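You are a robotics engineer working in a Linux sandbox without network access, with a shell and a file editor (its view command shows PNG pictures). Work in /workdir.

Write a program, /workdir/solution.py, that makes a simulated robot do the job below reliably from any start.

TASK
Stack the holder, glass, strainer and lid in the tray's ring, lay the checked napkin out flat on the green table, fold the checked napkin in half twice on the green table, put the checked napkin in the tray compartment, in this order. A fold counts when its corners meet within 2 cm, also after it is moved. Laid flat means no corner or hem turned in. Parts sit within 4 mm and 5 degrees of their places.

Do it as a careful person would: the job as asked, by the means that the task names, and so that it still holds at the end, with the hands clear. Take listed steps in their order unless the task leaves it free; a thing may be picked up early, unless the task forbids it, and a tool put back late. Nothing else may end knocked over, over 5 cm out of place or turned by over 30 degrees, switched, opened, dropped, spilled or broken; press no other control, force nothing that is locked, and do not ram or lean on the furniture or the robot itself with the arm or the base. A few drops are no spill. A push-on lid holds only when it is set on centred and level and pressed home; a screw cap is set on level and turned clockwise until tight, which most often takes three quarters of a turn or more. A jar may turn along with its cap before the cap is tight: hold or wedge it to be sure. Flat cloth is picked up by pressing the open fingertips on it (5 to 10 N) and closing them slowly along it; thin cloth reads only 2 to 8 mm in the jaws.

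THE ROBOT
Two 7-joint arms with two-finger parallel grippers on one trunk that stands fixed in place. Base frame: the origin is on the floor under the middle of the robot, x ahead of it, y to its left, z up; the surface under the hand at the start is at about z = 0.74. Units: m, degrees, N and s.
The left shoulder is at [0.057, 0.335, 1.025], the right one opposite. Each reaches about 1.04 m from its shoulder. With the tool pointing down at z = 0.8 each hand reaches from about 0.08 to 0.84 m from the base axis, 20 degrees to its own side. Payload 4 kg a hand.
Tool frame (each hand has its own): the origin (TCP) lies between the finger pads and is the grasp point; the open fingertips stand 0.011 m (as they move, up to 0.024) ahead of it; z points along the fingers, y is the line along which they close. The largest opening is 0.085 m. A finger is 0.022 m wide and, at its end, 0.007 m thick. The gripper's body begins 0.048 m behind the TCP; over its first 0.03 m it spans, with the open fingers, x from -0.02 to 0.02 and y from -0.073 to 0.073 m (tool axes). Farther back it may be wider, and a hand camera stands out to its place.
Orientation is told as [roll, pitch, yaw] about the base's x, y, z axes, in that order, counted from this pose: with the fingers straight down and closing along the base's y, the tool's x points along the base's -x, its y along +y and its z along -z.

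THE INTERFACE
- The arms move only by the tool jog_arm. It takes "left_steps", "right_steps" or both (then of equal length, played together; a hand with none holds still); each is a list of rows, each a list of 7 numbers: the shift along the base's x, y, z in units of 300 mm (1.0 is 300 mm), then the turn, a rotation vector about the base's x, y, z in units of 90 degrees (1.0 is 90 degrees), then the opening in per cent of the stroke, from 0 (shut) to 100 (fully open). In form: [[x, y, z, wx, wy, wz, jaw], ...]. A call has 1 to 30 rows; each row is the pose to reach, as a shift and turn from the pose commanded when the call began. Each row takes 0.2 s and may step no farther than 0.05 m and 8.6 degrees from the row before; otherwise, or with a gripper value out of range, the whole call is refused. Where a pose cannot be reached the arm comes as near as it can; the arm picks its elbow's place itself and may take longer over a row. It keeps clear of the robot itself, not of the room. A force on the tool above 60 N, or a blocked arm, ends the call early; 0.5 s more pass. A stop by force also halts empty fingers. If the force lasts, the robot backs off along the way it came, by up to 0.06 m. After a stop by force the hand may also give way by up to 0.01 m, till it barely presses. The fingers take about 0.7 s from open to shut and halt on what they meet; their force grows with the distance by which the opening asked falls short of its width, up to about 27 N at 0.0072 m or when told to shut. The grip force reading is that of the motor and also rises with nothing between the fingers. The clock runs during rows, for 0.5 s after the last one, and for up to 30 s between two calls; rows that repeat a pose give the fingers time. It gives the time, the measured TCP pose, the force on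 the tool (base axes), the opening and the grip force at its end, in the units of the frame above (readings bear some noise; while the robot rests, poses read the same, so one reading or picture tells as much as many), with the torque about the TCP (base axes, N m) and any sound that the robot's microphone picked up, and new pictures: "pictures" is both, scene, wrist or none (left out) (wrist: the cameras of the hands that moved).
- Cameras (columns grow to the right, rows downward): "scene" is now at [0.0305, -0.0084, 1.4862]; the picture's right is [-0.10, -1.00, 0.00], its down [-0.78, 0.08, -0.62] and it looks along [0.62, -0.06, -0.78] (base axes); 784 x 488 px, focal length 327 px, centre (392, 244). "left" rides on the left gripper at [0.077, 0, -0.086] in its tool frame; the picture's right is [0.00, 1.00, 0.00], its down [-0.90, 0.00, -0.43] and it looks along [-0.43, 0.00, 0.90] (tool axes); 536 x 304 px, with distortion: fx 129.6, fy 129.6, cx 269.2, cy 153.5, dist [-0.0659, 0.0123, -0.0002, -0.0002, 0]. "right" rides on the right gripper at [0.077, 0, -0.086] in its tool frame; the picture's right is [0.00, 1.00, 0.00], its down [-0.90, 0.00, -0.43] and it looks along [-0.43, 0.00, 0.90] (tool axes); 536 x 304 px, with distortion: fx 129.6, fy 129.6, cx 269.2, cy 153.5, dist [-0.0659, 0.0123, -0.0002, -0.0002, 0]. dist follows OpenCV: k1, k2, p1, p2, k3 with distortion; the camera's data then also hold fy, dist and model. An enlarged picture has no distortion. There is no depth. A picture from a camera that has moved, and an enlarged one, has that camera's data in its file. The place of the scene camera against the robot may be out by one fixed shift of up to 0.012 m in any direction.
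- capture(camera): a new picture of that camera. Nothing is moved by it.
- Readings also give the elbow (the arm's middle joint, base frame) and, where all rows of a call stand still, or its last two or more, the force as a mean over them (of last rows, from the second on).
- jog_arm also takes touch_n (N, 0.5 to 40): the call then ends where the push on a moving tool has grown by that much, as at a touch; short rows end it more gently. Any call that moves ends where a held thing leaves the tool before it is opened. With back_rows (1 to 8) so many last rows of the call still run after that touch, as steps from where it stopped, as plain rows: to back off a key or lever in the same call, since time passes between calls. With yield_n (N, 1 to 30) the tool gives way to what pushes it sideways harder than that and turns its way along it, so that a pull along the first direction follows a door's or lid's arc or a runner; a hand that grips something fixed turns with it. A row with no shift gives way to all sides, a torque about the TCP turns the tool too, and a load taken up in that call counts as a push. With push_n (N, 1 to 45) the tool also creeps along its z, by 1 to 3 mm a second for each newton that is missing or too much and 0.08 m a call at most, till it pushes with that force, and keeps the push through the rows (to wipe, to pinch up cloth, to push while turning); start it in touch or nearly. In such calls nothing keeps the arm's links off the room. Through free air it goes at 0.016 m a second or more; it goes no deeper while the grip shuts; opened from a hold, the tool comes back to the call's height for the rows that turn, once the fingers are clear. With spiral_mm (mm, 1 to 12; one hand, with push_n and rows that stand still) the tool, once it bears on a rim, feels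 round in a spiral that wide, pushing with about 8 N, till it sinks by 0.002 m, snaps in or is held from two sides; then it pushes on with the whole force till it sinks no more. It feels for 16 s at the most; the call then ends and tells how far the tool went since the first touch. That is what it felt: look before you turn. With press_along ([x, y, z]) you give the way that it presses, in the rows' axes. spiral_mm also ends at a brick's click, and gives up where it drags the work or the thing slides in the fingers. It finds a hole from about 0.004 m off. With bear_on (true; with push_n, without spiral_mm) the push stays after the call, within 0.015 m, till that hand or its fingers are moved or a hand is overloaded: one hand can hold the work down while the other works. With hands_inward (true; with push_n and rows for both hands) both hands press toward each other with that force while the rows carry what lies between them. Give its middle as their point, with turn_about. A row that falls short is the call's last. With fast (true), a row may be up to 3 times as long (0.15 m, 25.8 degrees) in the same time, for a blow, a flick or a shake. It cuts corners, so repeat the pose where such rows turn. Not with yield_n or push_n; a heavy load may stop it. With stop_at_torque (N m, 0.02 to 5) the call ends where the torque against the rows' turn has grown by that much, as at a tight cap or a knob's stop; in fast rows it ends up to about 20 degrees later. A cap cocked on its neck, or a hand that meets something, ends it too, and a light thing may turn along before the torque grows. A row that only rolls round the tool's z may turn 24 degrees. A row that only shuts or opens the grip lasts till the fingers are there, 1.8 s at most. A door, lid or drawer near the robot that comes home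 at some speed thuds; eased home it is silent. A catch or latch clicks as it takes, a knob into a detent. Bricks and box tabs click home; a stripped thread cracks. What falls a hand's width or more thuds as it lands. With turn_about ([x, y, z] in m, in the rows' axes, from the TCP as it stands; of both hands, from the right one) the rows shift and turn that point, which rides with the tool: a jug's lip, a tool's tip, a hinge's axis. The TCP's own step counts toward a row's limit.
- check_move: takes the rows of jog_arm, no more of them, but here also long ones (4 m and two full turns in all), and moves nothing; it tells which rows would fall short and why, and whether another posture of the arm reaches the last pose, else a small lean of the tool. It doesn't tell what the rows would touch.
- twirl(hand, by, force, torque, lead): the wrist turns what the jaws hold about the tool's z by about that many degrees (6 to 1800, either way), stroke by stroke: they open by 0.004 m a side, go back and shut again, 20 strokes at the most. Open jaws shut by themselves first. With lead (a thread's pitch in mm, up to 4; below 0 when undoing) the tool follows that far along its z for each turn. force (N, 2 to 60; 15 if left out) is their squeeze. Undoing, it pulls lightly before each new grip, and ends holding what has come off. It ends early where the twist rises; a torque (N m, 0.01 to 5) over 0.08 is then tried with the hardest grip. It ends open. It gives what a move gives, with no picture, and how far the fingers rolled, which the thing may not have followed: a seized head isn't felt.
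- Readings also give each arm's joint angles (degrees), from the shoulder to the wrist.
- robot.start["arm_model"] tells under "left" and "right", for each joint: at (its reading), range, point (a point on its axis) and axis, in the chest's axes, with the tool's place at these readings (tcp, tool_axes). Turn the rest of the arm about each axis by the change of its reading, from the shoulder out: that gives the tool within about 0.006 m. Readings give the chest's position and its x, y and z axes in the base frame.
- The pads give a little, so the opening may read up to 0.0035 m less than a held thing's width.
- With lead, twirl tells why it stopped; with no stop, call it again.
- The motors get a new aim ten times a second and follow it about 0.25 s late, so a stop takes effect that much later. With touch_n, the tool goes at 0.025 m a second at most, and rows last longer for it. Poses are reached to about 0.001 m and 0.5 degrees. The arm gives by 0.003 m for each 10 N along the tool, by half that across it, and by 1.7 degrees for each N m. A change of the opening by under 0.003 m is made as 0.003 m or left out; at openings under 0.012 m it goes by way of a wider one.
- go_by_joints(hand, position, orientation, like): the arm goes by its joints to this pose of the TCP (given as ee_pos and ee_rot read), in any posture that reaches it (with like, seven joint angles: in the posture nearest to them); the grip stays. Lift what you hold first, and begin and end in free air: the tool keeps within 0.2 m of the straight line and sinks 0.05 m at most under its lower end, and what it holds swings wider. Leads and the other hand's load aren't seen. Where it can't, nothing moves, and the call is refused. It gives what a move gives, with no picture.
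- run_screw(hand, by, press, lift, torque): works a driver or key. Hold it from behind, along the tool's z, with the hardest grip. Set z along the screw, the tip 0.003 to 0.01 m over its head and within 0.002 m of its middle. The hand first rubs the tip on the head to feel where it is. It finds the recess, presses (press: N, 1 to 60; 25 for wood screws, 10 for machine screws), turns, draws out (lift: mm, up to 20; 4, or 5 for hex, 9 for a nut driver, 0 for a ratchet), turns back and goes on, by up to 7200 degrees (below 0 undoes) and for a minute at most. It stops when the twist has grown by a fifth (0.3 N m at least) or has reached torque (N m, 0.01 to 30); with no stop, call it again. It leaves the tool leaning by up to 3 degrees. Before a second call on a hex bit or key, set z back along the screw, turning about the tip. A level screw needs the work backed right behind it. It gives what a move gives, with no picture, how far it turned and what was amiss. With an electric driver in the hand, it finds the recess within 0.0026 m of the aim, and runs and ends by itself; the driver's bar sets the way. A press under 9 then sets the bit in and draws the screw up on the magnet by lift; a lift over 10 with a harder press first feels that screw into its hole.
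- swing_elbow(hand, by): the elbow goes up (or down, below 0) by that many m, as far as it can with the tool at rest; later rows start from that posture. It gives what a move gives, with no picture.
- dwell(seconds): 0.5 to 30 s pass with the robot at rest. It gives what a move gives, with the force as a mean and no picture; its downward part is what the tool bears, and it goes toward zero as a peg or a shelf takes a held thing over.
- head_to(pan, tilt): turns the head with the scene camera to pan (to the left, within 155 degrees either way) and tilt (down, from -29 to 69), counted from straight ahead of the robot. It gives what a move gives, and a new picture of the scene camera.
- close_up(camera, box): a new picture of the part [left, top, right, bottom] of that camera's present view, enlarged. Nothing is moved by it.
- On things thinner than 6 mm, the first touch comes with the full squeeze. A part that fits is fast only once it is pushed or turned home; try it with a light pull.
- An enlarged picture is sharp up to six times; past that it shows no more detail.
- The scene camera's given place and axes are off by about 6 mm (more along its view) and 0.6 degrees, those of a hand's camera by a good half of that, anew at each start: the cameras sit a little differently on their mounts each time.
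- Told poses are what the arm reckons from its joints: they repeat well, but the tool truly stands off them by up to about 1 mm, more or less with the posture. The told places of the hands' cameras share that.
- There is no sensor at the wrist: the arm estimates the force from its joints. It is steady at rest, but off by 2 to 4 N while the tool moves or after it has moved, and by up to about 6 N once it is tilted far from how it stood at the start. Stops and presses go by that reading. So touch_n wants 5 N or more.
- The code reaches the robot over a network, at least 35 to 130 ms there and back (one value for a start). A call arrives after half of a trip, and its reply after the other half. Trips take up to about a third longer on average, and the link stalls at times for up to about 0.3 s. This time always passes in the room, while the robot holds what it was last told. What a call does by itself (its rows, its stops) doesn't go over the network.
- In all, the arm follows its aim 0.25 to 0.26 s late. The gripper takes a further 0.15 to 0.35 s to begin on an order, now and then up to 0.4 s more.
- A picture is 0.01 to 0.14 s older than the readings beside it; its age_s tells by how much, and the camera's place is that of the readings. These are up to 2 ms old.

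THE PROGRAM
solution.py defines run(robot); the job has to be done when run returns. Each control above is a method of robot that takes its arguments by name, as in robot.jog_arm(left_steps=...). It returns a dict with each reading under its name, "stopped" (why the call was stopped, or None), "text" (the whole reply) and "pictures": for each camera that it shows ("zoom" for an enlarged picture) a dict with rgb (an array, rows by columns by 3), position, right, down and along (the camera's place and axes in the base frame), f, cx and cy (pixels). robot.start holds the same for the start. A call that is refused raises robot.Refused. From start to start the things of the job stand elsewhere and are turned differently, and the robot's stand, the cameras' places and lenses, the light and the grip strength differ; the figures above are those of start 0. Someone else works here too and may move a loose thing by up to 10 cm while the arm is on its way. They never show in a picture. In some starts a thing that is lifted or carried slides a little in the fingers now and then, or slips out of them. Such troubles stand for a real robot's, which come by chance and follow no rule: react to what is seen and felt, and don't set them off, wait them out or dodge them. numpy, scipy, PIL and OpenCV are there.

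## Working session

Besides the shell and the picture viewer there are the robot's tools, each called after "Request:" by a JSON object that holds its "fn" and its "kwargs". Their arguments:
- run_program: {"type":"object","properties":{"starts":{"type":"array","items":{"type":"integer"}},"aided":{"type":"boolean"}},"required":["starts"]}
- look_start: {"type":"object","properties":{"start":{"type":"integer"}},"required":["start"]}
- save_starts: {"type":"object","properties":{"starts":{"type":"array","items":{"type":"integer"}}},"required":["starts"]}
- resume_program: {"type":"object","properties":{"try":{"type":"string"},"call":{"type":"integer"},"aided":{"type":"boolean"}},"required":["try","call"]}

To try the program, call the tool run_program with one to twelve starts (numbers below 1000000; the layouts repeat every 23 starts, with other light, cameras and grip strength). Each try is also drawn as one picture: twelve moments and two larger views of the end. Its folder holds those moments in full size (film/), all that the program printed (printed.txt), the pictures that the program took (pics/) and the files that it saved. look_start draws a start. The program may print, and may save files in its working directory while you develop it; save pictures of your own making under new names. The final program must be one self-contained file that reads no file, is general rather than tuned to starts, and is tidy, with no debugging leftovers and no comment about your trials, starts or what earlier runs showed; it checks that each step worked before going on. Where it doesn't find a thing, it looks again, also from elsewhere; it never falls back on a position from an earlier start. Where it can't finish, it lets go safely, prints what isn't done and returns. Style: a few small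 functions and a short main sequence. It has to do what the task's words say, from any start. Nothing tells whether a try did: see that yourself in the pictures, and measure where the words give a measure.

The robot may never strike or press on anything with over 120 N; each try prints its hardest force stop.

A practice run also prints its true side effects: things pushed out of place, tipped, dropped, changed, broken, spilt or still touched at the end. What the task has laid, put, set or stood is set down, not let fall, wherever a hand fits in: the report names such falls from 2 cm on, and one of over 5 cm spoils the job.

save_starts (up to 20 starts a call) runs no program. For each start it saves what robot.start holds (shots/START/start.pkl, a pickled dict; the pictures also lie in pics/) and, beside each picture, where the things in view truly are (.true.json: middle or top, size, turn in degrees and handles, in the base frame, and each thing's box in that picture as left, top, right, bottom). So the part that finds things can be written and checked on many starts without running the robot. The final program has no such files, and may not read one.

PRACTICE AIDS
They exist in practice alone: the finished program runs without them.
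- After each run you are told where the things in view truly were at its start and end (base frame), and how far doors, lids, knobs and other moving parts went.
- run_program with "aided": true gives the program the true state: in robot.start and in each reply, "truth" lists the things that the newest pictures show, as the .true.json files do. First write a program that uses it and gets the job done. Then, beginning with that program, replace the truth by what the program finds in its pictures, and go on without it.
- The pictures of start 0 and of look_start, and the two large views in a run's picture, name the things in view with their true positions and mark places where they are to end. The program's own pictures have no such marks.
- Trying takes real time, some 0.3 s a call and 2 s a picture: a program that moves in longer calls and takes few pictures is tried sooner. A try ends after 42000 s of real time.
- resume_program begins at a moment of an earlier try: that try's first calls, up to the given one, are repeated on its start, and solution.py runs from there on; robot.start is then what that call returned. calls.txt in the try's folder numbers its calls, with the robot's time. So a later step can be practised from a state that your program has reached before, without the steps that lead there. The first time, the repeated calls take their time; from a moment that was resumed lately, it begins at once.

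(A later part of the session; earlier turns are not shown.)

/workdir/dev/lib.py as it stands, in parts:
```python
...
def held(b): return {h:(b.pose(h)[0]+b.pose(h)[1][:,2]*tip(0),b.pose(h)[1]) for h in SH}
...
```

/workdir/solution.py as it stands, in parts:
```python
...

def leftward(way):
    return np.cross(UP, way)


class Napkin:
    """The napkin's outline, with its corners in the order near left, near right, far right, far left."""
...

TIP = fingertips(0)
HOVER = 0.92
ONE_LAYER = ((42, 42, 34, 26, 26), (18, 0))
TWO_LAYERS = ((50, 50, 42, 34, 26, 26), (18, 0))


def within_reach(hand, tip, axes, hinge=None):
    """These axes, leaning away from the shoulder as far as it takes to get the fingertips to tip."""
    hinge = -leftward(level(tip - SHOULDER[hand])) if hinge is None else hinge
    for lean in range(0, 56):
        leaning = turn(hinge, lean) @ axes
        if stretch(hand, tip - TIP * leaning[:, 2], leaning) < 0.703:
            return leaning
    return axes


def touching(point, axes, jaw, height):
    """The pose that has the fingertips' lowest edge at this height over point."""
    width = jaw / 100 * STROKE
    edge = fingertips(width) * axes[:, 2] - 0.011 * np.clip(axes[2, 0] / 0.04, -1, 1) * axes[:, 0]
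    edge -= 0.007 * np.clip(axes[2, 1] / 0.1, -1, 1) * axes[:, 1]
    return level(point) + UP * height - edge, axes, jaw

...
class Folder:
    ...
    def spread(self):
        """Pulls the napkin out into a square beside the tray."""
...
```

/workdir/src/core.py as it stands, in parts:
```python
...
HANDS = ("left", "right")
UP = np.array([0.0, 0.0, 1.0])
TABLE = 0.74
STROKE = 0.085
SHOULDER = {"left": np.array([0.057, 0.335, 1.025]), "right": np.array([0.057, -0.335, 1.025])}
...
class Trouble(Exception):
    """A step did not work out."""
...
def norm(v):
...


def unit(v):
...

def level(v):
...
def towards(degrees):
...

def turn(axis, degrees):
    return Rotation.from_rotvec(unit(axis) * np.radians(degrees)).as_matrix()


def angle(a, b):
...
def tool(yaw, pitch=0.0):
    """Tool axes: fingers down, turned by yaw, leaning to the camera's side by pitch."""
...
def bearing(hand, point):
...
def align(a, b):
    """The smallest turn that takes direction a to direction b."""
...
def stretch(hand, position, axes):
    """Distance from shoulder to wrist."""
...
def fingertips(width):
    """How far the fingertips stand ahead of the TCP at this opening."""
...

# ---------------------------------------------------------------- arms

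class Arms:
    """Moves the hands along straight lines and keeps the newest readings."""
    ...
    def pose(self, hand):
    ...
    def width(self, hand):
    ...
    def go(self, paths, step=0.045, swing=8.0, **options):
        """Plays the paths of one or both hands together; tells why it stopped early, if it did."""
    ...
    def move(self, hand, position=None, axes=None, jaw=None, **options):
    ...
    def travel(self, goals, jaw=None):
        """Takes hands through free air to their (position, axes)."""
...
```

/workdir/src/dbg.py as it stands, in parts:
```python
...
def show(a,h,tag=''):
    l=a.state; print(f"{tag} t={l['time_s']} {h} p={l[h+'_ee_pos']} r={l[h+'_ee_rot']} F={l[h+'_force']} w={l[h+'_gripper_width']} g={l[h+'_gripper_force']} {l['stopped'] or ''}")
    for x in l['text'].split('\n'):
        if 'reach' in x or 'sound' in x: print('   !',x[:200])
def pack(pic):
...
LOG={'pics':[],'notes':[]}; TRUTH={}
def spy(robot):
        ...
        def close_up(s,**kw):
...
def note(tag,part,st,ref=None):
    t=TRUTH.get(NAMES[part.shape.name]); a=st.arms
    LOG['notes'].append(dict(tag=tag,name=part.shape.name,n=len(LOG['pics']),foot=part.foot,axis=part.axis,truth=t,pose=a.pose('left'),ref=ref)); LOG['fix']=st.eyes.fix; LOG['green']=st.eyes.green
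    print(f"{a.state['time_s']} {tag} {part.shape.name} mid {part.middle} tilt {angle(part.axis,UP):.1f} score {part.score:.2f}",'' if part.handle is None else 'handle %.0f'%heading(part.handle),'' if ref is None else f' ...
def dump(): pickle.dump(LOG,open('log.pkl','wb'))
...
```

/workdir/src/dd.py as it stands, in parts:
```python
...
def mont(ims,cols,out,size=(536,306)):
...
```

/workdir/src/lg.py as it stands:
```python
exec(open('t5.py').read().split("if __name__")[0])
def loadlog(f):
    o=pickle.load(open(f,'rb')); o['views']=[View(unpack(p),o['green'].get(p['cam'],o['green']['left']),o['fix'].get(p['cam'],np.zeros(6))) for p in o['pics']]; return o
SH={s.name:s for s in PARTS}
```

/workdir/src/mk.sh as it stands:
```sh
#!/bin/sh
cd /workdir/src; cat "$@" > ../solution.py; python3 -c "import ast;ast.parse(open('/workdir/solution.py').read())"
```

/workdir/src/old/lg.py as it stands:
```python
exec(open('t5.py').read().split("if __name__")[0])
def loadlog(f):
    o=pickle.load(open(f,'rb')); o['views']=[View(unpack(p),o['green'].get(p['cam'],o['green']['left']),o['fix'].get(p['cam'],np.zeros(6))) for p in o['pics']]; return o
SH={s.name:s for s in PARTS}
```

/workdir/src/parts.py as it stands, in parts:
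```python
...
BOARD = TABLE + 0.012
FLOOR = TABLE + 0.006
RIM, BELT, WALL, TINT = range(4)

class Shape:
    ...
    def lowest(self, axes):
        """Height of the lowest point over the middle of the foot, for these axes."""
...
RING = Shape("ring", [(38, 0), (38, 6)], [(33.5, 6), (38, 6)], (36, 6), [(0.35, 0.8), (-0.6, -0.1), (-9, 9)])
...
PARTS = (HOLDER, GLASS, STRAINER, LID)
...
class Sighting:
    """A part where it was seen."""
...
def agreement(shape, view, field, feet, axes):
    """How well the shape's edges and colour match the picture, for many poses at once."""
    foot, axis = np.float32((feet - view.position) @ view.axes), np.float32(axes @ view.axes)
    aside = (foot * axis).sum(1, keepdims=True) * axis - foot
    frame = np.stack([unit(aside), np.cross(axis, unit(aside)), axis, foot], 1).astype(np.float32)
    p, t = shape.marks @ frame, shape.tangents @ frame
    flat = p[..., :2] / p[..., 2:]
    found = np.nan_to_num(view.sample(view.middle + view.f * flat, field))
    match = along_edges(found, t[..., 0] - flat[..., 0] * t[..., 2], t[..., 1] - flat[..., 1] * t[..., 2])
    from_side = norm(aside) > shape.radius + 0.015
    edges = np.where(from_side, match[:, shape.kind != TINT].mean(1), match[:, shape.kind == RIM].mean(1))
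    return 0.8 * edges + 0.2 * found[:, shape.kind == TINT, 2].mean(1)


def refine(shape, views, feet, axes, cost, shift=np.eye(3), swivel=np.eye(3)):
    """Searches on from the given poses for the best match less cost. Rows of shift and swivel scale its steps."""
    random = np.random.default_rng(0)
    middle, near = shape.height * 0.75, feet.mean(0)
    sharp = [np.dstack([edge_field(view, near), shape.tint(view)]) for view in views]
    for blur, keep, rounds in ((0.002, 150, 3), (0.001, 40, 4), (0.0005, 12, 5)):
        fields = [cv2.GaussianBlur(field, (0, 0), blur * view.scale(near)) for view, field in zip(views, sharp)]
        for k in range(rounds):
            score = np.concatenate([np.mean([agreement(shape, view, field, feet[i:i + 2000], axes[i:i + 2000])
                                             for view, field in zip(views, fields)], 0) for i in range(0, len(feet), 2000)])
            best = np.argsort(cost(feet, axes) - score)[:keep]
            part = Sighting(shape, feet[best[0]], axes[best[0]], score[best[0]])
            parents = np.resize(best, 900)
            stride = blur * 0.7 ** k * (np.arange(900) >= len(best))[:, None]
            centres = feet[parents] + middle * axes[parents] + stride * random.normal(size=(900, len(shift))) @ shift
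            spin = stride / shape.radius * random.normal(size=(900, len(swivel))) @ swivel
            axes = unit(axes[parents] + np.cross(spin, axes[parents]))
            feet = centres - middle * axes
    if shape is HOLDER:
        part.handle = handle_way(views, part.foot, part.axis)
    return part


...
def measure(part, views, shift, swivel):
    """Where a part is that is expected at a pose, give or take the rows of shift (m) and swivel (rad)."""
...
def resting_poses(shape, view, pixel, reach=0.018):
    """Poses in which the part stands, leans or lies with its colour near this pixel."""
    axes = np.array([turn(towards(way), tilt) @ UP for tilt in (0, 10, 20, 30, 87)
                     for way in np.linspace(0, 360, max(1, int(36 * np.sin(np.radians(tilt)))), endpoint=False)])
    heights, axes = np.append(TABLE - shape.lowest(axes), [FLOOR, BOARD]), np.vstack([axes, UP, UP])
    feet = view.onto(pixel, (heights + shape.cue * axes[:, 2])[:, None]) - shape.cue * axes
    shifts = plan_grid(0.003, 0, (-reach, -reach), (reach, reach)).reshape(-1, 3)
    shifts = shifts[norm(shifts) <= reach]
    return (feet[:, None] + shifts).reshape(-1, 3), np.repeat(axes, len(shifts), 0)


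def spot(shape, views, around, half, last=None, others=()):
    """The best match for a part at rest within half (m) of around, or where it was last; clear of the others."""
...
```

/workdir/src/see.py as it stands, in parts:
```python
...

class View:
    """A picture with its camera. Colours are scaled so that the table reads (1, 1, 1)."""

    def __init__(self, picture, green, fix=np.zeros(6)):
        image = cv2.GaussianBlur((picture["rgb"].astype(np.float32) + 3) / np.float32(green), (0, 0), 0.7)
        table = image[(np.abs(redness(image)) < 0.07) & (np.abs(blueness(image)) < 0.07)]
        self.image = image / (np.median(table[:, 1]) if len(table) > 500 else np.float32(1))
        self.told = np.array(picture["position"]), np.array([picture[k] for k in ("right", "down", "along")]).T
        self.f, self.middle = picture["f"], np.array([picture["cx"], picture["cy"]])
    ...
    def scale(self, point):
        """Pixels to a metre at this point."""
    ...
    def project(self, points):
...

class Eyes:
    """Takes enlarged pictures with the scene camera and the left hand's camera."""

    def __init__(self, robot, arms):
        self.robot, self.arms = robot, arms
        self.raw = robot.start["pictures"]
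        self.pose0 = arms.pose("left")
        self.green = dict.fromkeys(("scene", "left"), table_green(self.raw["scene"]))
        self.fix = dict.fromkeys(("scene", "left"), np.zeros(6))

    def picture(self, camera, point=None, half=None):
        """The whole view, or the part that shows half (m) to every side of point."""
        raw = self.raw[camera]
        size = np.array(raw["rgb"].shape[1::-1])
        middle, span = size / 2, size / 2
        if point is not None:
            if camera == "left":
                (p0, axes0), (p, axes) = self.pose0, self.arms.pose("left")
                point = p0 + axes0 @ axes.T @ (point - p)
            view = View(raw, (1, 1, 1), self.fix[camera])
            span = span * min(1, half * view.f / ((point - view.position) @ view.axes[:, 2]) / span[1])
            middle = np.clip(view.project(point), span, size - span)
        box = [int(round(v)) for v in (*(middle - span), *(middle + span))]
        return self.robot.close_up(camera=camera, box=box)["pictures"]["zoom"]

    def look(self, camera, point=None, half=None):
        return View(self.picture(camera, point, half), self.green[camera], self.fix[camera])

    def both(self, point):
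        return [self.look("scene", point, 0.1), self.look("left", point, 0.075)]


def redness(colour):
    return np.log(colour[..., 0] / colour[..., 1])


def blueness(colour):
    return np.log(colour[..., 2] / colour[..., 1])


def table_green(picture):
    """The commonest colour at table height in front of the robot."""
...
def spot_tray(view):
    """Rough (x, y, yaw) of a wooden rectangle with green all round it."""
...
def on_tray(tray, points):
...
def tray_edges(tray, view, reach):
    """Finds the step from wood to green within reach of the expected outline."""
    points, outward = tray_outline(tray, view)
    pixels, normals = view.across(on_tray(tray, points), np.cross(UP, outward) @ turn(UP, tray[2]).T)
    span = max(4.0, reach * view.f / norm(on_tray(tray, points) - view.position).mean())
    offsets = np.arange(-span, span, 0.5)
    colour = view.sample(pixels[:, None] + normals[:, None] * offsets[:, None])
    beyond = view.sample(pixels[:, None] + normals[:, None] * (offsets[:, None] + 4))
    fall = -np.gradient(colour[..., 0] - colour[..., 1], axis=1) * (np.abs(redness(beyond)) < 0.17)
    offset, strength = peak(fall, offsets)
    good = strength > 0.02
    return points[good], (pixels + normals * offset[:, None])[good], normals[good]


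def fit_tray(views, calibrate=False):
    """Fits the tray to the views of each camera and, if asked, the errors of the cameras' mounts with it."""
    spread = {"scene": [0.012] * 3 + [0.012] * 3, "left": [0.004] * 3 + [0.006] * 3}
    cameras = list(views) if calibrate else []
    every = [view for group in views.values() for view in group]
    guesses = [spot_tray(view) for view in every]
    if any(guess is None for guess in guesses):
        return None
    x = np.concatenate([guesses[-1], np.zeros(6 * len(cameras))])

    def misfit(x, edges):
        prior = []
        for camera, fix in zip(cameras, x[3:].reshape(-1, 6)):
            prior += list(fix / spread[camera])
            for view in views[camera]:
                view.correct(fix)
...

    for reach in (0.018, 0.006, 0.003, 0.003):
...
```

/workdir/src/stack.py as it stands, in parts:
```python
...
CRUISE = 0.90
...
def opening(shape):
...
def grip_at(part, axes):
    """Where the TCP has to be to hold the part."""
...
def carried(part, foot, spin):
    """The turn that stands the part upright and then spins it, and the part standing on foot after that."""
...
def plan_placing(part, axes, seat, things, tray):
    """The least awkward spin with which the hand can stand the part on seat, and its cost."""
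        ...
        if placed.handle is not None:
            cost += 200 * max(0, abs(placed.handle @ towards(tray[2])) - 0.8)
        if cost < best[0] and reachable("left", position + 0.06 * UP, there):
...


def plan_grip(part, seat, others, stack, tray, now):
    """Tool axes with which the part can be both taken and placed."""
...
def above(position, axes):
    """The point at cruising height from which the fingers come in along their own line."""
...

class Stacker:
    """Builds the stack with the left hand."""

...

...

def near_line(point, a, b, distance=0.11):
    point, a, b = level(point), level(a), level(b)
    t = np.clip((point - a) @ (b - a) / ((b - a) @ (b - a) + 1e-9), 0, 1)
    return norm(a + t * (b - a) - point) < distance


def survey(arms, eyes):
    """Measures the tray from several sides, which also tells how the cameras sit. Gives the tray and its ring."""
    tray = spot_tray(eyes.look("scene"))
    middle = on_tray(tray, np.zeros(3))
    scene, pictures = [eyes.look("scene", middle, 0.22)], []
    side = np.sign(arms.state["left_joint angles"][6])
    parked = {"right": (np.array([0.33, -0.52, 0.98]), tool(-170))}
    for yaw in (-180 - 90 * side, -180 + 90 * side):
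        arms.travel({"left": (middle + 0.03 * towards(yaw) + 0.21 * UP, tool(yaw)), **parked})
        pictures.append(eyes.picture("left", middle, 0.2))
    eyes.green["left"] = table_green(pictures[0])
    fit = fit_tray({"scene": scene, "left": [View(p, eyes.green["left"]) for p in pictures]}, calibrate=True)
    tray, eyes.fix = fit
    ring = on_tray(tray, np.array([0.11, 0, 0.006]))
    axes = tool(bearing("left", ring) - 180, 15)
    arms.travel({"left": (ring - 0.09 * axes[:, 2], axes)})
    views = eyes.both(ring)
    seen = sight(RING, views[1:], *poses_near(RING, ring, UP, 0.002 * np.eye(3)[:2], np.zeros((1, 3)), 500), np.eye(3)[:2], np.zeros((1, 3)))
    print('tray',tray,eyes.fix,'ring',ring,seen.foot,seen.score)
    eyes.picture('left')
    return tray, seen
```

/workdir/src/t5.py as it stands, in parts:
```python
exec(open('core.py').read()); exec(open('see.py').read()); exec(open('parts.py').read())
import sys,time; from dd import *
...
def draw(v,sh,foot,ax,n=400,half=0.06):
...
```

View /tmp/a.png

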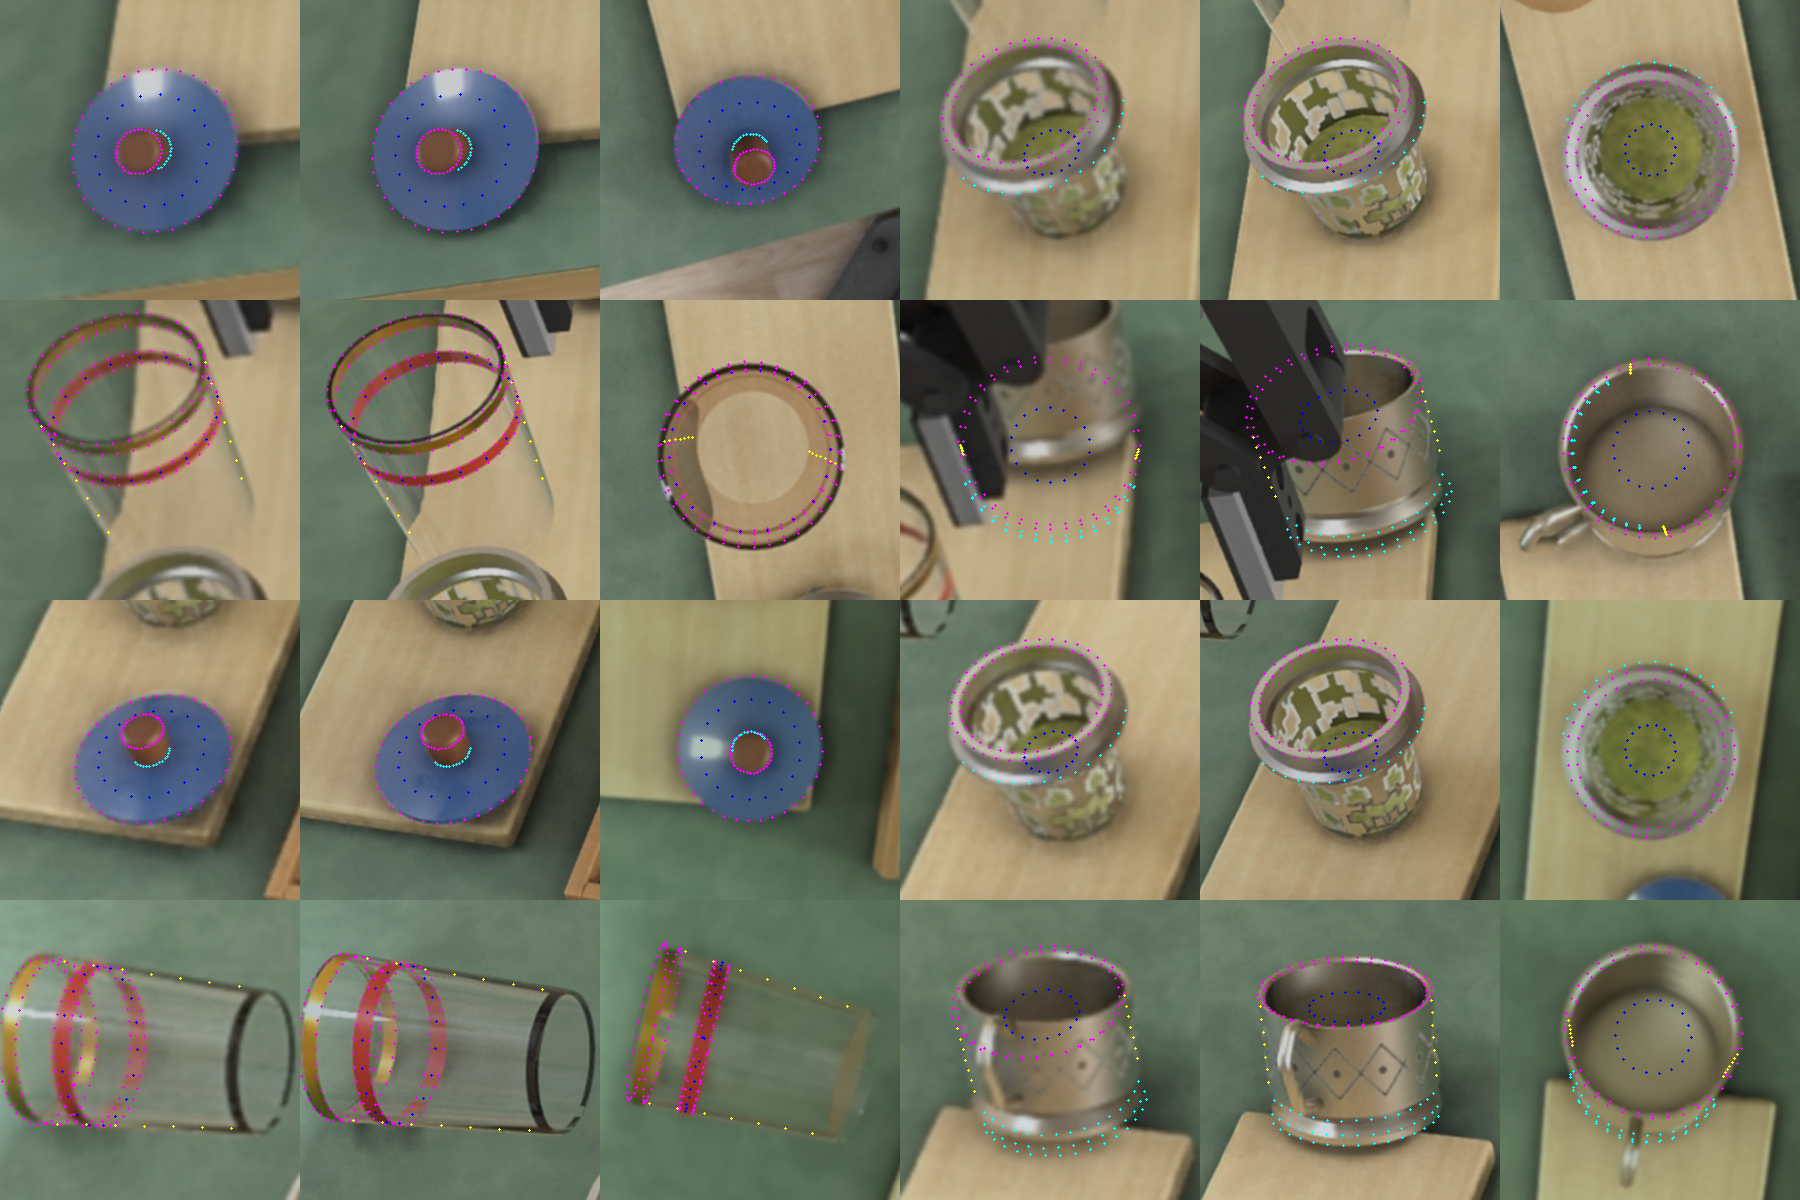

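```bash
cd /workdir/src; python3 - <<'E'
s=open('parts.py').read()
s=s.replace('''    from_side = norm(aside) > shape.radius + 0.015
    edges = np.where(from_side, match[:, shape.kind != TINT].mean(1), match[:, shape.kind == RIM].mean(1))
    return 0.8 * edges + 0.2 * found[:, shape.kind == TINT, 2].mean(1)
''','''    hidden = (norm(aside) < shape.radius + 0.015)[:, None] & (shape.kind != RIM)
    edges = np.where(hidden, 0.4 * match[:, shape.kind == RIM].mean(1, keepdims=True), match)
    return 0.8 * edges[:, shape.kind != TINT].mean(1) + 0.2 * found[:, shape.kind == TINT, 2].mean(1)
''')
s=s.replace("for tilt in (0, 10, 20, 30, 87)","for tilt in (0, 8, 16, 24, 32, 87)").replace("int(36 * np.sin","int(48 * np.sin")
s=s.replace("((0.002, 150, 3), (0.001, 40, 4), (0.0005, 12, 5))","((0.002, 400, 3), (0.001, 100, 5), (0.0005, 20, 6))").replace("900","2000")
open('parts.py','w').write(s)
E
python3 - < t9.py
cat > t10.py <<'E'
exec(open('lg.py').read())
o=loadlog(sys.argv[1]); seat=None
for n in o['notes']:
    if n['tag'] not in ('in hand','placed'): continue
    sh=SH[n['name']]; vs=o['views'][n['n']-2:n['n']]; axes=n['pose'][1]; t=n['truth']
    if n['tag']=='in hand': p=measure(Sighting(sh,n['ref'],UP),vs,np.array([0.005*axes[:,0],0.0015*axes[:,1],0.005*axes[:,2]]),np.array([0.02*axes[:,0],0.2*axes[:,1]]))
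    else: p=measure(Sighting(sh,level(n['ref'])+UP*(FLOOR+sh.seat),UP),vs,0.003*np.eye(3),0.08*np.eye(3)[:2])
    print(n['tag'],sh.name,p.middle,round(angle(p.axis,UP),1),round(float(p.score),2),'old',n['foot']+n['axis']*sh.height/2,'true',t['centre'],t['tilt'],'footz',round(p.foot[2]-FLOOR,4))
E
python3 - ../runs/025_start26/log.pkl < t10.py
```

```text
strainer lid [0.412, 0.24, 0.763] 28 | rough [0.4107 0.2393 0.7622] 28 0.54 0.3 | fine [0.4101 0.2394 0.7623] 28.2 0.61 low 0.7391 0.7
tea strainer [0.531, 0.211, 0.783] 0 | rough [0.5311 0.2113 0.7804] 1 0.39 0.3 | fine [0.5296 0.211  0.7819] 0.0 0.48 low 0.7509 0.7
tea glass [0.621, 0.229, 0.795] 0 | rough [0.6199 0.2291 0.7956] 0 0.47 0.5 | fine [0.6211 0.2291 0.794 ] 0.4 0.57 low 0.7513 0.8
glass holder [0.759, 0.194, 0.779] 19 | rough [0.7127 0.1776 0.7787] 39 0.37 0.6 | fine [0.7614 0.1827 0.7728] 18.8 0.4 low 0.7392 1.2
strainer lid [0.461, 0.374, 0.766] 0 | rough [0.4621 0.3745 0.7641] 0 0.54 0.2 | fine [0.4598 0.3728 0.7672] 0.6 0.58 low 0.753 0.5
tea strainer [0.545, 0.398, 0.783] 0 | rough [0.5537 0.4036 0.7735] 2 0.46 0.3 | fine [0.5445 0.3965 0.7844] 0.3 0.48 low 0.7533 0.5
tea glass [0.633, 0.53, 0.769] 87 | rough [0.6333 0.5304 0.7697] 89 0.32 0.3 | fine [0.6329 0.53   0.7696] 87.7 0.44 low 0.7405 0.8
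glass holder [0.771, 0.412, 0.78] 16 | rough [0.7779 0.408  0.7757] 0 0.34 0.4 | fine [0.7812 0.4093 0.7744] 17.3 0.53 low 0.7414 0.7
in hand holder [0.6875 0.0949 0.794 ] 1.1 0.41 old [0.6875 0.0954 0.7938] true [0.699, 0.087, 0.797] 2 footz 0.0238
placed holder [0.6887 0.0954 0.7702] 4.8 0.54 old [0.6881 0.096  0.7719] true [0.7, 0.088, 0.775] 0 footz 0.0001
in hand glass [0.6887 0.0962 0.8589] 1.9 0.44 old [0.6885 0.0969 0.8589] true [0.689, 0.097, 0.857] 1 footz 0.0704
in hand glass [0.6879 0.0965 0.8548] 1.6 0.45 old [0.6879 0.0968 0.8551] true [0.689, 0.097, 0.854] 1 footz 0.0663
placed glass [0.6886 0.096  0.8012] 0.4 0.56 old [0.6887 0.0966 0.8018] true [0.69, 0.096, 0.801] 0 footz 0.0127
in hand strainer [0.6887 0.0962 0.894 ] 1.0 0.43 old [0.6884 0.0974 0.8939] true [0.69, 0.097, 0.893] 1 footz 0.117
placed strainer [0.6912 0.0961 0.8257] 6.9 0.46 old [0.6903 0.0942 0.8115] true [0.69, 0.096, 0.824] 0 footz 0.0489
in hand lid [0.6859 0.0939 0.874 ] 0.7 0.42 old [0.6858 0.0939 0.8737] true [0.687, 0.094, 0.875] 1 footz 0.114
placed lid [0.6856 0.0941 0.862 ] 0.8 0.61 old [0.6855 0.0942 0.8618] true [0.687, 0.094, 0.863] 0 footz 0.102
```

```bash
cd /workdir/src; cat >> t10.py <<'E'
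    if sh.name in('holder','strainer') or n['tag']=='placed': ims+=[draw(v,sh,p.foot,p.axis,450,0.055) for v in vs]
mont(ims,4,'/tmp/a.png',(450,450))
E
sed -i 's/seat=None/ims=[]/' t10.py; python3 - ../runs/025_start26/log.pkl < t10.py >/dev/null
```

```text
(no output)
```

View /tmp/a.png

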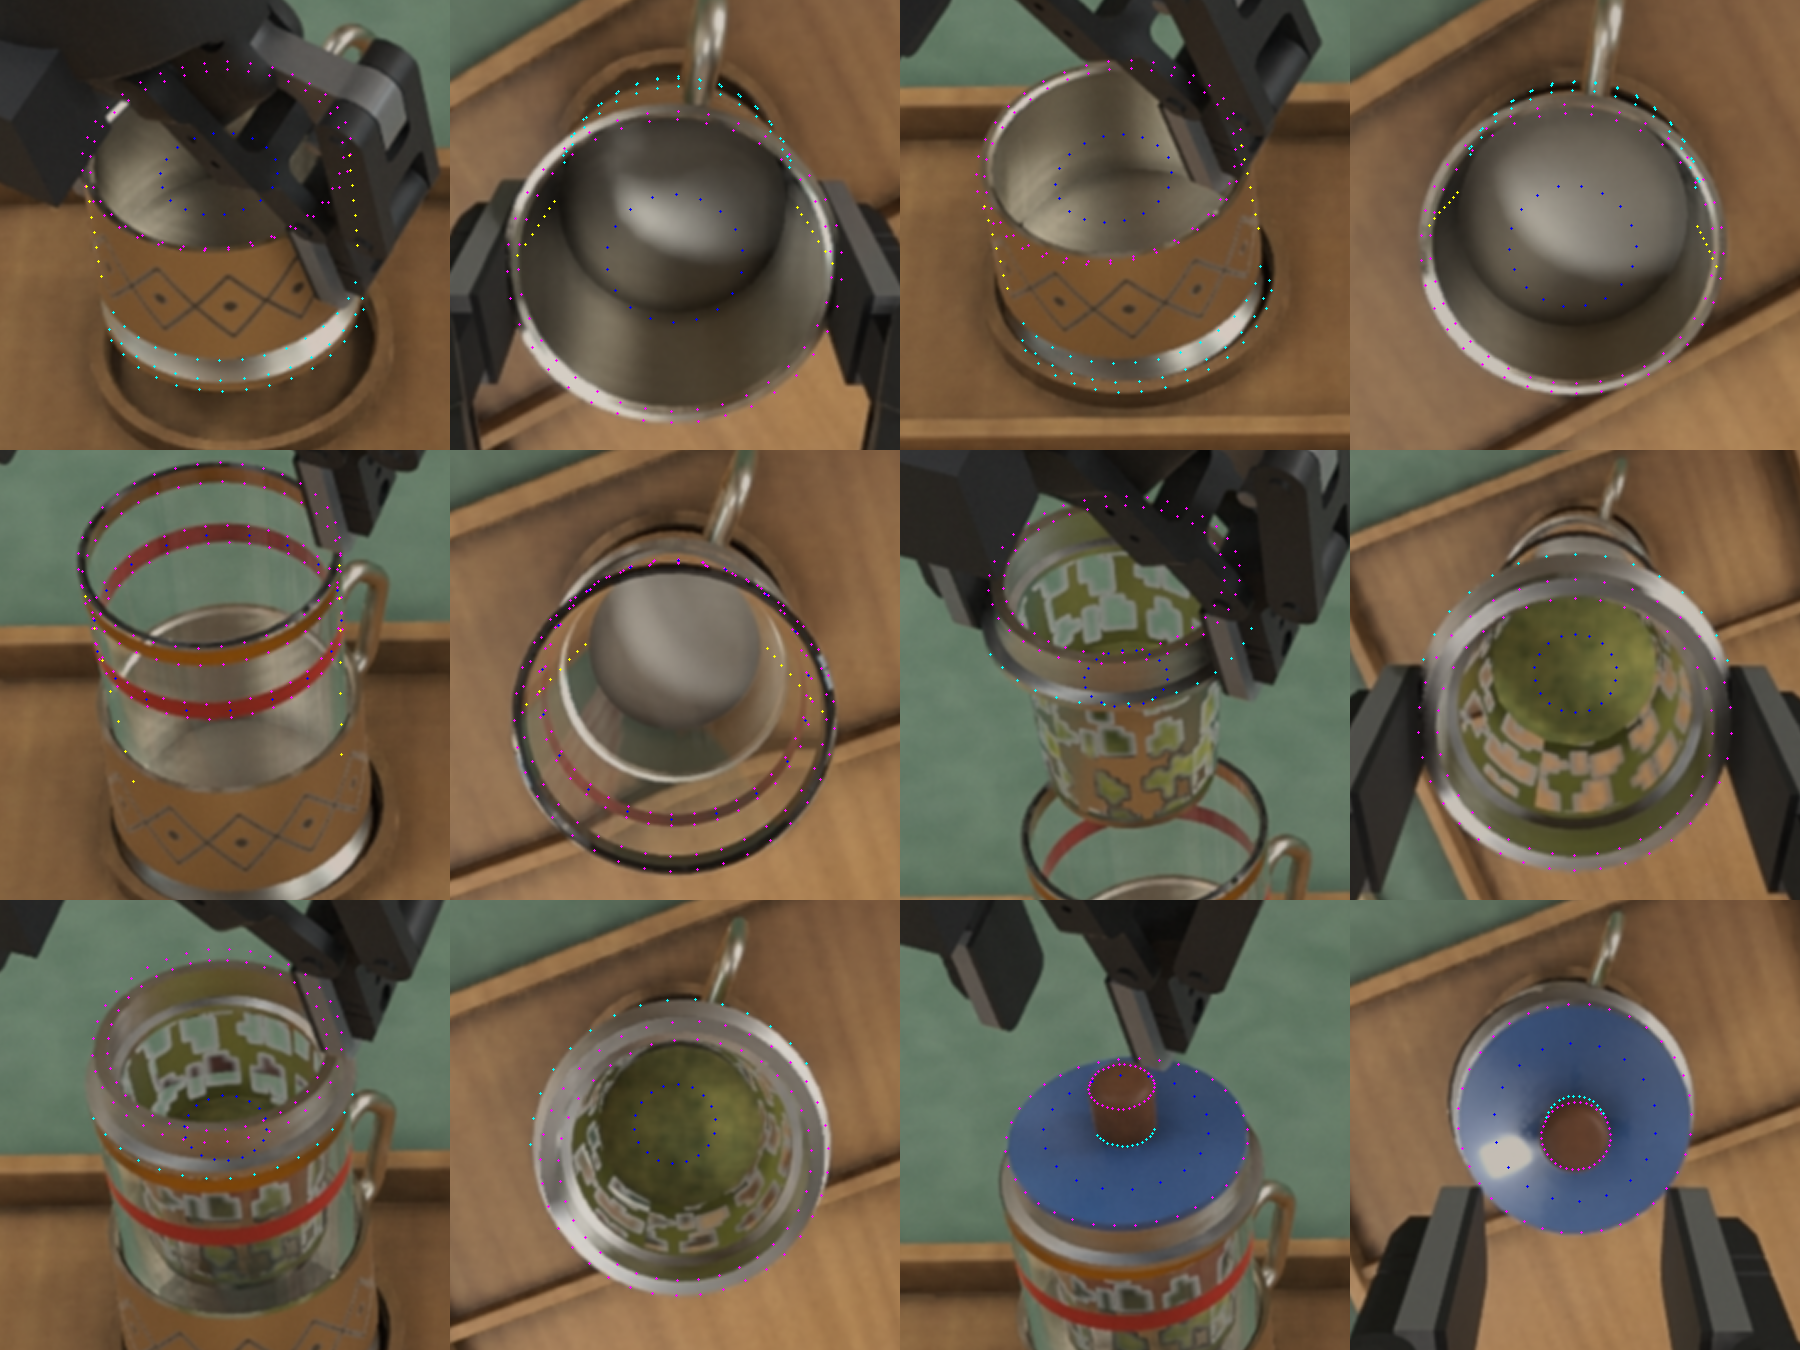

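```bash
cd /workdir/src; grep -A1 -E "touched" ../runs/025_start26/printed.txt | cut -c1-200; python3 - <<'E'
s=open('see.py').read()
a=s.index('class Eyes:'); b=s.index('def redness')
s=s[:a]+'''class Eyes:
    """Takes enlarged pictures with the scene camera and the hands' cameras."""

    def __init__(self, robot, arms):
        self.robot, self.arms = robot, arms
        self.raw = dict(robot.start["pictures"])
        self.poses = {h: arms.pose(h) for h in HANDS}
        self.green = dict.fromkeys(CAMERAS)
        self.fix = dict.fromkeys(CAMERAS, np.zeros(6))

    def picture(self, camera, point=None, half=None):
        """The whole view, or the part that shows half (m) to every side of point."""
        raw = self.raw[camera]
        size = np.array(raw["rgb"].shape[1::-1])
        middle, span = size / 2, size / 2
        if point is not None:
            if camera in HANDS:
                (p0, axes0), (p, axes) = self.poses[camera], self.arms.pose(camera)
                point = p0 + axes0 @ axes.T @ (point - p)
            view = View(raw, (1, 1, 1), self.fix[camera])
            span = span * min(1, half * view.f / max(0.05, (point - view.position) @ view.axes[:, 2]) / span[1])
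            middle = np.clip(view.project(point), span, size - span)
        box = [int(round(v)) for v in (*(middle - span), *(middle + span))]
        return self.robot.close_up(camera=camera, box=box)["pictures"]["zoom"]

    def look(self, camera, point=None, half=None):
        picture = self.picture(camera, point, half)
        if self.green[camera] is None:
            self.green[camera] = table_green(picture)
        return View(picture, self.green[camera], self.fix[camera])

    def both(self, point, half=0.075):
        return [self.look("scene", point, half + 0.025), self.look("left", point, half)]

    def turn_head(self, pan, tilt):
        self.arms.state = self.robot.head_to(pan=pan, tilt=tilt)
        self.raw["scene"] = self.arms.state["pictures"]["scene"]


'''+s[b:]
s=s.replace('''class View:''','''CAMERAS = ("scene", *HANDS)


class View:''')
s=s.replace('''    spread = {"scene": [0.012] * 3 + [0.012] * 3, "left": [0.004] * 3 + [0.006] * 3}
''','')
s=s.replace("prior += list(fix / spread[camera])","prior += list(fix / np.repeat((0.004, 0.006) if camera in HANDS else (0.012, 0.012), 3))")
s=s.replace("reach * view.f / norm(on_tray(tray, points) - view.position).mean()","reach * view.scale(on_tray(tray, np.zeros(3)))")
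open('see.py','w').write(s)

s=open('core.py').read()
s=s.replace('''# ---------------------------------------------------------------- arms
''','''TIP = fingertips(0)


def within_reach(hand, tip, axes, hinge=None):
    """These axes, leaning away from the shoulder as far as it takes to get the shut fingertips to tip."""
    hinge = -leftward(level(tip - SHOULDER[hand])) if hinge is None else hinge
    for lean in range(0, 56):
        leaning = turn(hinge, lean) @ axes
        if stretch(hand, tip - TIP * leaning[:, 2], leaning) < 0.703:
            return leaning
    return axes


def aloft(hand, point, axes, height):
    """The pose that has the fingertips at this height over point."""
    tip = level(point) + UP * height
    axes = within_reach(hand, tip, axes)
    return tip - TIP * axes[:, 2], axes


# ---------------------------------------------------------------- arms
''')
s=s.replace('''def turn(axis, degrees):''','''def leftward(way):
    return np.cross(UP, way)


def turn(axis, degrees):''')
open('core.py','w').write(s)

s=open('stack.py').read()
a=s.index('class Stacker:')
s=s[:a].replace("FLOOR = TABLE + 0.006\n","")
s=s.replace("cost += 200 * max(0, abs(placed.handle @ towards(tray[2])) - 0.8)","outward = placed.handle @ towards(tray[2])\n            cost += 200 * max(0, outward - 0.8, -0.4 - outward)")
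s+='''def near_line(point, a, b, distance=0.11):
    point, a, b = level(point), level(a), level(b)
    t = np.clip((point - a) @ (b - a) / ((b - a) @ (b - a) + 1e-9), 0, 1)
    return norm(a + t * (b - a) - point) < distance


class Stacker:
    """Builds the stack with the left hand."""

    def __init__(self, arms, eyes, tray):
        self.arms, self.eyes, self.tray = arms, eyes, tray
        self.stack, self.loose = [], {}

    def seat(self, shape):
        return level(self.stack[0].top + self.stack[-1].top) / 2 + UP * (FLOOR + shape.seat)

    def rise(self):
        position, axes = self.arms.pose("left")
        height = max([CRUISE] + [part.top[2] + 0.05 for part in self.stack])
        if position[2] < height - 0.003:
            back = position - 0.03 * axes[:, 2]
            self.arms.go({"left": [(back,), (level(back) + UP * max(height, back[2]),)]})

    def find_ring(self):
        for _ in range(2):
            ring = on_tray(self.tray, RING_PLACE)
            axes = tool(bearing("left", ring) - 180, 15)
            self.arms.travel({"left": (ring - 0.09 * axes[:, 2], axes)})
            views = [self.eyes.look("left", ring, 0.075)]
            seen = measure(Sighting(RING, ring, UP), views, np.diag([0.003, 0.003, 0.0001]), 0.002 * np.eye(3)[:2])
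            print('ring', ring, seen.foot, seen.score)
            self.rise()
            if seen.score > 0.35:
                self.stack = [seen]
                return
            self.tray = find_tray(self.eyes) + [0, 0, 180 - self.tray[2] // 90 % 2 * 180]
        raise Trouble("the tray's ring is not to be seen")

    def look_around(self, around, half):
        """Notes the loose parts that both cameras show near this point."""
        views, others = self.eyes.both(around, half), list(self.stack)
        for shape in PARTS[len(self.stack) - 1:][::-1]:
            part = spot(shape, views, around, 1.7 * half, self.loose.get(shape), others)
            note('found', part, self)
            if part.score > SURE:
                self.loose[shape] = part
                others.append(part)

    def find(self, shape):
        """Looks beside the tray, then over it and farther round, until the part is seen."""
        for offset in [(0.02, 0.23), (0.02, 0), (0, 0.42), (0.2, 0.23), (-0.15, 0.23), (0, -0.23)]:
            if shape in self.loose:
                break
            around = on_tray(self.tray, np.array([*offset, 0.04]))
            self.rise()
            self.arms.travel({"left": aloft("left", around + 0.03 * towards(-270), tool(-270), 0.96)})
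            self.look_around(around, 0.17)
        if shape not in self.loose:
            raise Trouble(f"the {shape.name} is not to be seen")
        return self.loose[shape]

    def approach(self, shape):
        """Brings the open fingers right over the part, looking until it is where it was thought to be."""
        checked = False
        for _ in range(10):
            part = self.find(shape)
            others = [p for s, p in self.loose.items() if s is not shape] + self.stack
            here, now = self.arms.pose("left")
            axes = plan_grip(part, self.seat(shape), others, self.stack, self.tray, now)
            position = grip_at(part, axes)
            ready = position - axes[:, 2] * (shape.height - shape.grip + shape.depth + 0.022)
            change = np.degrees(Rotation.from_matrix(axes @ now.T).magnitude())
            if checked and norm(here - ready) < 0.008 and change < 6:
                return part, ready, position, axes
            if norm(np.cross(here - ready, axes[:, 2])) > 0.03 or change > 25:
                self.rise()
                ready = above(position, axes)
            self.arms.travel({"left": (ready, axes)}, jaw=100 * opening(shape) / STROKE)
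            self.loose[shape] = spot(shape, self.eyes.both(part.middle), part.middle, 0.06, part)
            note('approach', self.loose[shape], self)
            checked = self.loose[shape].score > SURE
            if not checked:
                del self.loose[shape]
        raise Trouble(f"the {shape.name} does not stay where it is seen")

    def holds(self, shape):
        return abs(self.arms.width("left") - shape.width + 0.001) < 0.006

    def pick(self, shape):
        """Takes the part; gives it as it was seen, or None after a miss."""
        part, ready, position, axes = self.approach(shape)
        self.arms.move("left", ready, axes)
        if not self.arms.move("left", position, axes, touch_n=8):
            self.arms.move("left", jaw=0)
            show(self.arms,'left','gripped')
            if self.holds(shape):
                return part
            self.arms.move("left", jaw=100 * opening(shape) / STROKE)
        show(self.arms,'left','missed')
        self.rise()
        return None

    def carry(self, part):
        """Takes the held part to just over the stack, upright; gives it as it should be there."""
        shape, (position, axes) = part.shape, self.arms.pose("left")
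        seat = self.seat(shape)
        over = level(seat) + UP * (self.stack[-1].top[2] + 0.018)
        tops = [p.top[2] + 0.02 for s, p in self.loose.items() if s is not shape and near_line(p.middle, part.foot, over)]
        height = max([over[2], part.foot[2] + 0.035, *tops])
        spin = plan_placing(part, axes, seat, self.stack, self.tray)[1]
        if spin is None:
            raise Trouble(f"the hand cannot bring the {shape.name} to the stack")
        rotation, placed = carried(part, over, spin)
        goal = over + rotation @ (position - part.foot)
        self.arms.move("left", position + UP * (height - part.foot[2] - shape.lowest(part.axis)))
        show(self.arms,'left','lifted')
        if self.holds(shape):
            self.arms.travel({"left": (goal + UP * (height - over[2]), rotation @ axes)})
            show(self.arms,'left','carried')
        if self.holds(shape):
            self.arms.move("left", goal, rotation @ axes)
        return placed

    def line_up(self, placed):
        """Looks how the part sits in the fingers and brings it upright to where it should be; tells if it is held."""
        shape, over = placed.shape, placed.foot
        for _ in range(4):
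            position, axes = self.arms.pose("left")
            shift = np.array([0.006 * axes[:, 0], 0.0015 * axes[:, 1], 0.006 * axes[:, 2]])
            swivel = np.array([0.02 * axes[:, 0], 0.2 * axes[:, 1]])
            part = self.holds(shape) and measure(placed, self.eyes.both(placed.middle), shift, swivel)
            if part: note('in hand', part, self, over)
            if not part or part.score < 0.2:
                return False
            rotation = align(part.axis, UP) if angle(part.axis, UP) > 2 else np.eye(3)
            pivot = part.foot + part.axis * shape.height * 0.75
            self.arms.move("left", over + UP * shape.height * 0.75 + rotation @ (position - pivot), rotation @ axes)
            if norm(part.foot - over) < 0.003 and angle(part.axis, UP) < 3:
                break
        return True

    def lower(self, part):
        """Lowers the part until it touches, feeling for its seat if need be; tells whether it got home."""
        position = self.arms.pose("left")[0]
        home = position + UP * (FLOOR + part.shape.seat - part.foot[2])
        self.arms.move("left", position - 0.01 * UP)
        self.arms.move("left", home - 0.008 * UP, step=0.003, touch_n=6)
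        show(self.arms,'left','touched'); print('   short of home',self.arms.pose('left')[0]-home)
        if 0.003 < self.arms.pose("left")[0][2] - home[2] < 0.012:
            self.arms.go({"left": [()] * 3}, push_n=8, press_along=[0, 0, -1], spiral_mm=4)
            show(self.arms,'left','spiral'); print('   short of home',self.arms.pose('left')[0]-home, self.arms.state['text'][-400:])
        if self.arms.pose("left")[0][2] - home[2] < 0.004:
            return True
        self.arms.move("left", position)
        return False

    def release(self, shape):
        self.arms.move("left", jaw=100 * min(STROKE, shape.width + 0.018) / STROKE)
        position, axes = self.arms.pose("left")
        self.arms.move("left", position - axes[:, 2] * (shape.height - shape.grip + shape.depth + 0.045))

    def seated(self, shape):
        """Looks at the part that was let go, and counts it to the stack if it sits right."""
        seat = self.seat(shape)
        part = measure(Sighting(shape, seat, UP), self.eyes.both(seat + UP * shape.height / 2), 0.003 * np.eye(3), 0.04 * np.eye(3)[:2])
        note('placed', part, self, seat)
        if part.score > SURE and norm(part.middle - seat - UP * shape.height / 2) < 0.0035 and angle(part.axis, UP) < 8:
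            self.stack.append(part)
            del self.loose[shape]
            return True
        self.loose[shape] = part
        return False

    def add(self, shape):
        for _ in range(5):
            part = self.pick(shape)
            if part is None:
                continue
            placed = self.carry(part)
            any(not self.line_up(placed) or self.lower(placed) for _ in range(3))
            self.release(shape)
            if self.seated(shape):
                return
        raise Trouble(f"the {shape.name} is not on the stack")


SURE = 0.27
RING_PLACE = np.array([0.11, 0, 0.006])


def survey(arms, eyes):
    """Measures the tray from several sides, which also tells how the cameras sit on their mounts."""
    aside = {"left": (np.array([0.42, 0.5, 0.98]), tool(-270)), "right": (np.array([0.36, -0.52, 0.98]), tool(-255))}
    tray = spot_tray(eyes.look("scene"))
    middle = on_tray(tray, np.zeros(3))
    views = {"scene": [eyes.look("scene", middle, 0.22)], "left": [], "right": []}
    for hand, other in (HANDS, HANDS[::-1]):
        for yaw in (-90, -270):
            point = middle + 0.03 * towards(yaw) + 0.04 * unit(level(SHOULDER[hand] - middle))
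            arms.travel({hand: aloft(hand, point, tool(yaw), 0.93), other: aside[other]})
            views[hand].append(eyes.look(hand, middle, 0.2))
    arms.travel({"right": aside["right"]})
    tray, eyes.fix = fit_tray(views, calibrate=True)
    print('tray',tray,eyes.fix)
    return tray
'''
open('stack.py','w').write(s)
s=open('dbg.py').read()
s=s.replace("LOG['fix']=st.eyes.fix; LOG['green']=st.eyes.green","LOG['fix']=st.eyes.fix; LOG['green']=st.eyes.green; LOG['tray']=st.tray")
s=s.replace("""if 'reach' in x or 'sound' in x: print""","""if 'reach' in x or 'sound' in x or 'left the' in x: print""")
open('dbg.py','w').write(s)
E
cat > x2.py <<'E'
def run(robot):
    t0=time.time(); robot=spy(robot); arms=Arms(robot); eyes=Eyes(robot,arms)
    try:
        tray=survey(arms,eyes)
        st=Stacker(arms,eyes,tray); st.find_ring()
        for sh in PARTS: st.add(sh)
        st.rise()
    except Trouble as e: print('TROUBLE',e)
    finally: dump(); print('real',time.time()-t0)
E
./mk.sh core.py see.py parts.py stack.py dbg.py x2.py; python3 -m pyflakes ../solution.py 2>&1 | head
```

```text
touched t=38.2 left p=[0.6885, 0.0965, 0.787] r=[0.3, 15.0, 149.4] F=[-0.6, 0.5, 1.6] w=0.0641 g=38.5 q=[11.7, 55.0, -14.1, 72.4, 12.9, 39.4, 3.2] stop=stopped in row 8 (left hand): the force on the t
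   short of home [0.0004 0.0002 0.0011]
--
touched t=72.5 left p=[0.6886, 0.0962, 0.8425] r=[-0.2, 12.7, 159.4] F=[-0.6, -0.5, 1.5] w=0.0612 g=38.8 q=[13.5, 51.6, -14.3, 67.1, 15.0, 50.2, -9.1] stop=stopped in row 19 (left hand): the force on 
   short of home [ 0.0011 -0.0003  0.0081]
--
touched t=98.1 left p=[0.6852, 0.0976, 0.8561] r=[1.4, 15.8, 159.5] F=[0.0, 0.1, 2.6] w=0.0644 g=39.0 q=[11.2, 48.8, -16.4, 71.8, 15.2, 45.5, -9.0] stop=stopped in row 23 (left hand): the force on the
   short of home [0.0012 0.0008 0.0067]
--
touched t=117.4 left p=[0.6819, 0.0959, 0.8899] r=[0.1, 15.7, 159.1] F=[-0.3, -0.9, 1.8] w=0.0155 g=38.6 q=[12.2, 46.2, -16.3, 70.1, 15.5, 49.9, -9.6] stop=stopped in row 5 (left hand): the force on t
   short of home [ 0.0007 -0.0001  0.0061]
python3.13: No module named pyflakes
```

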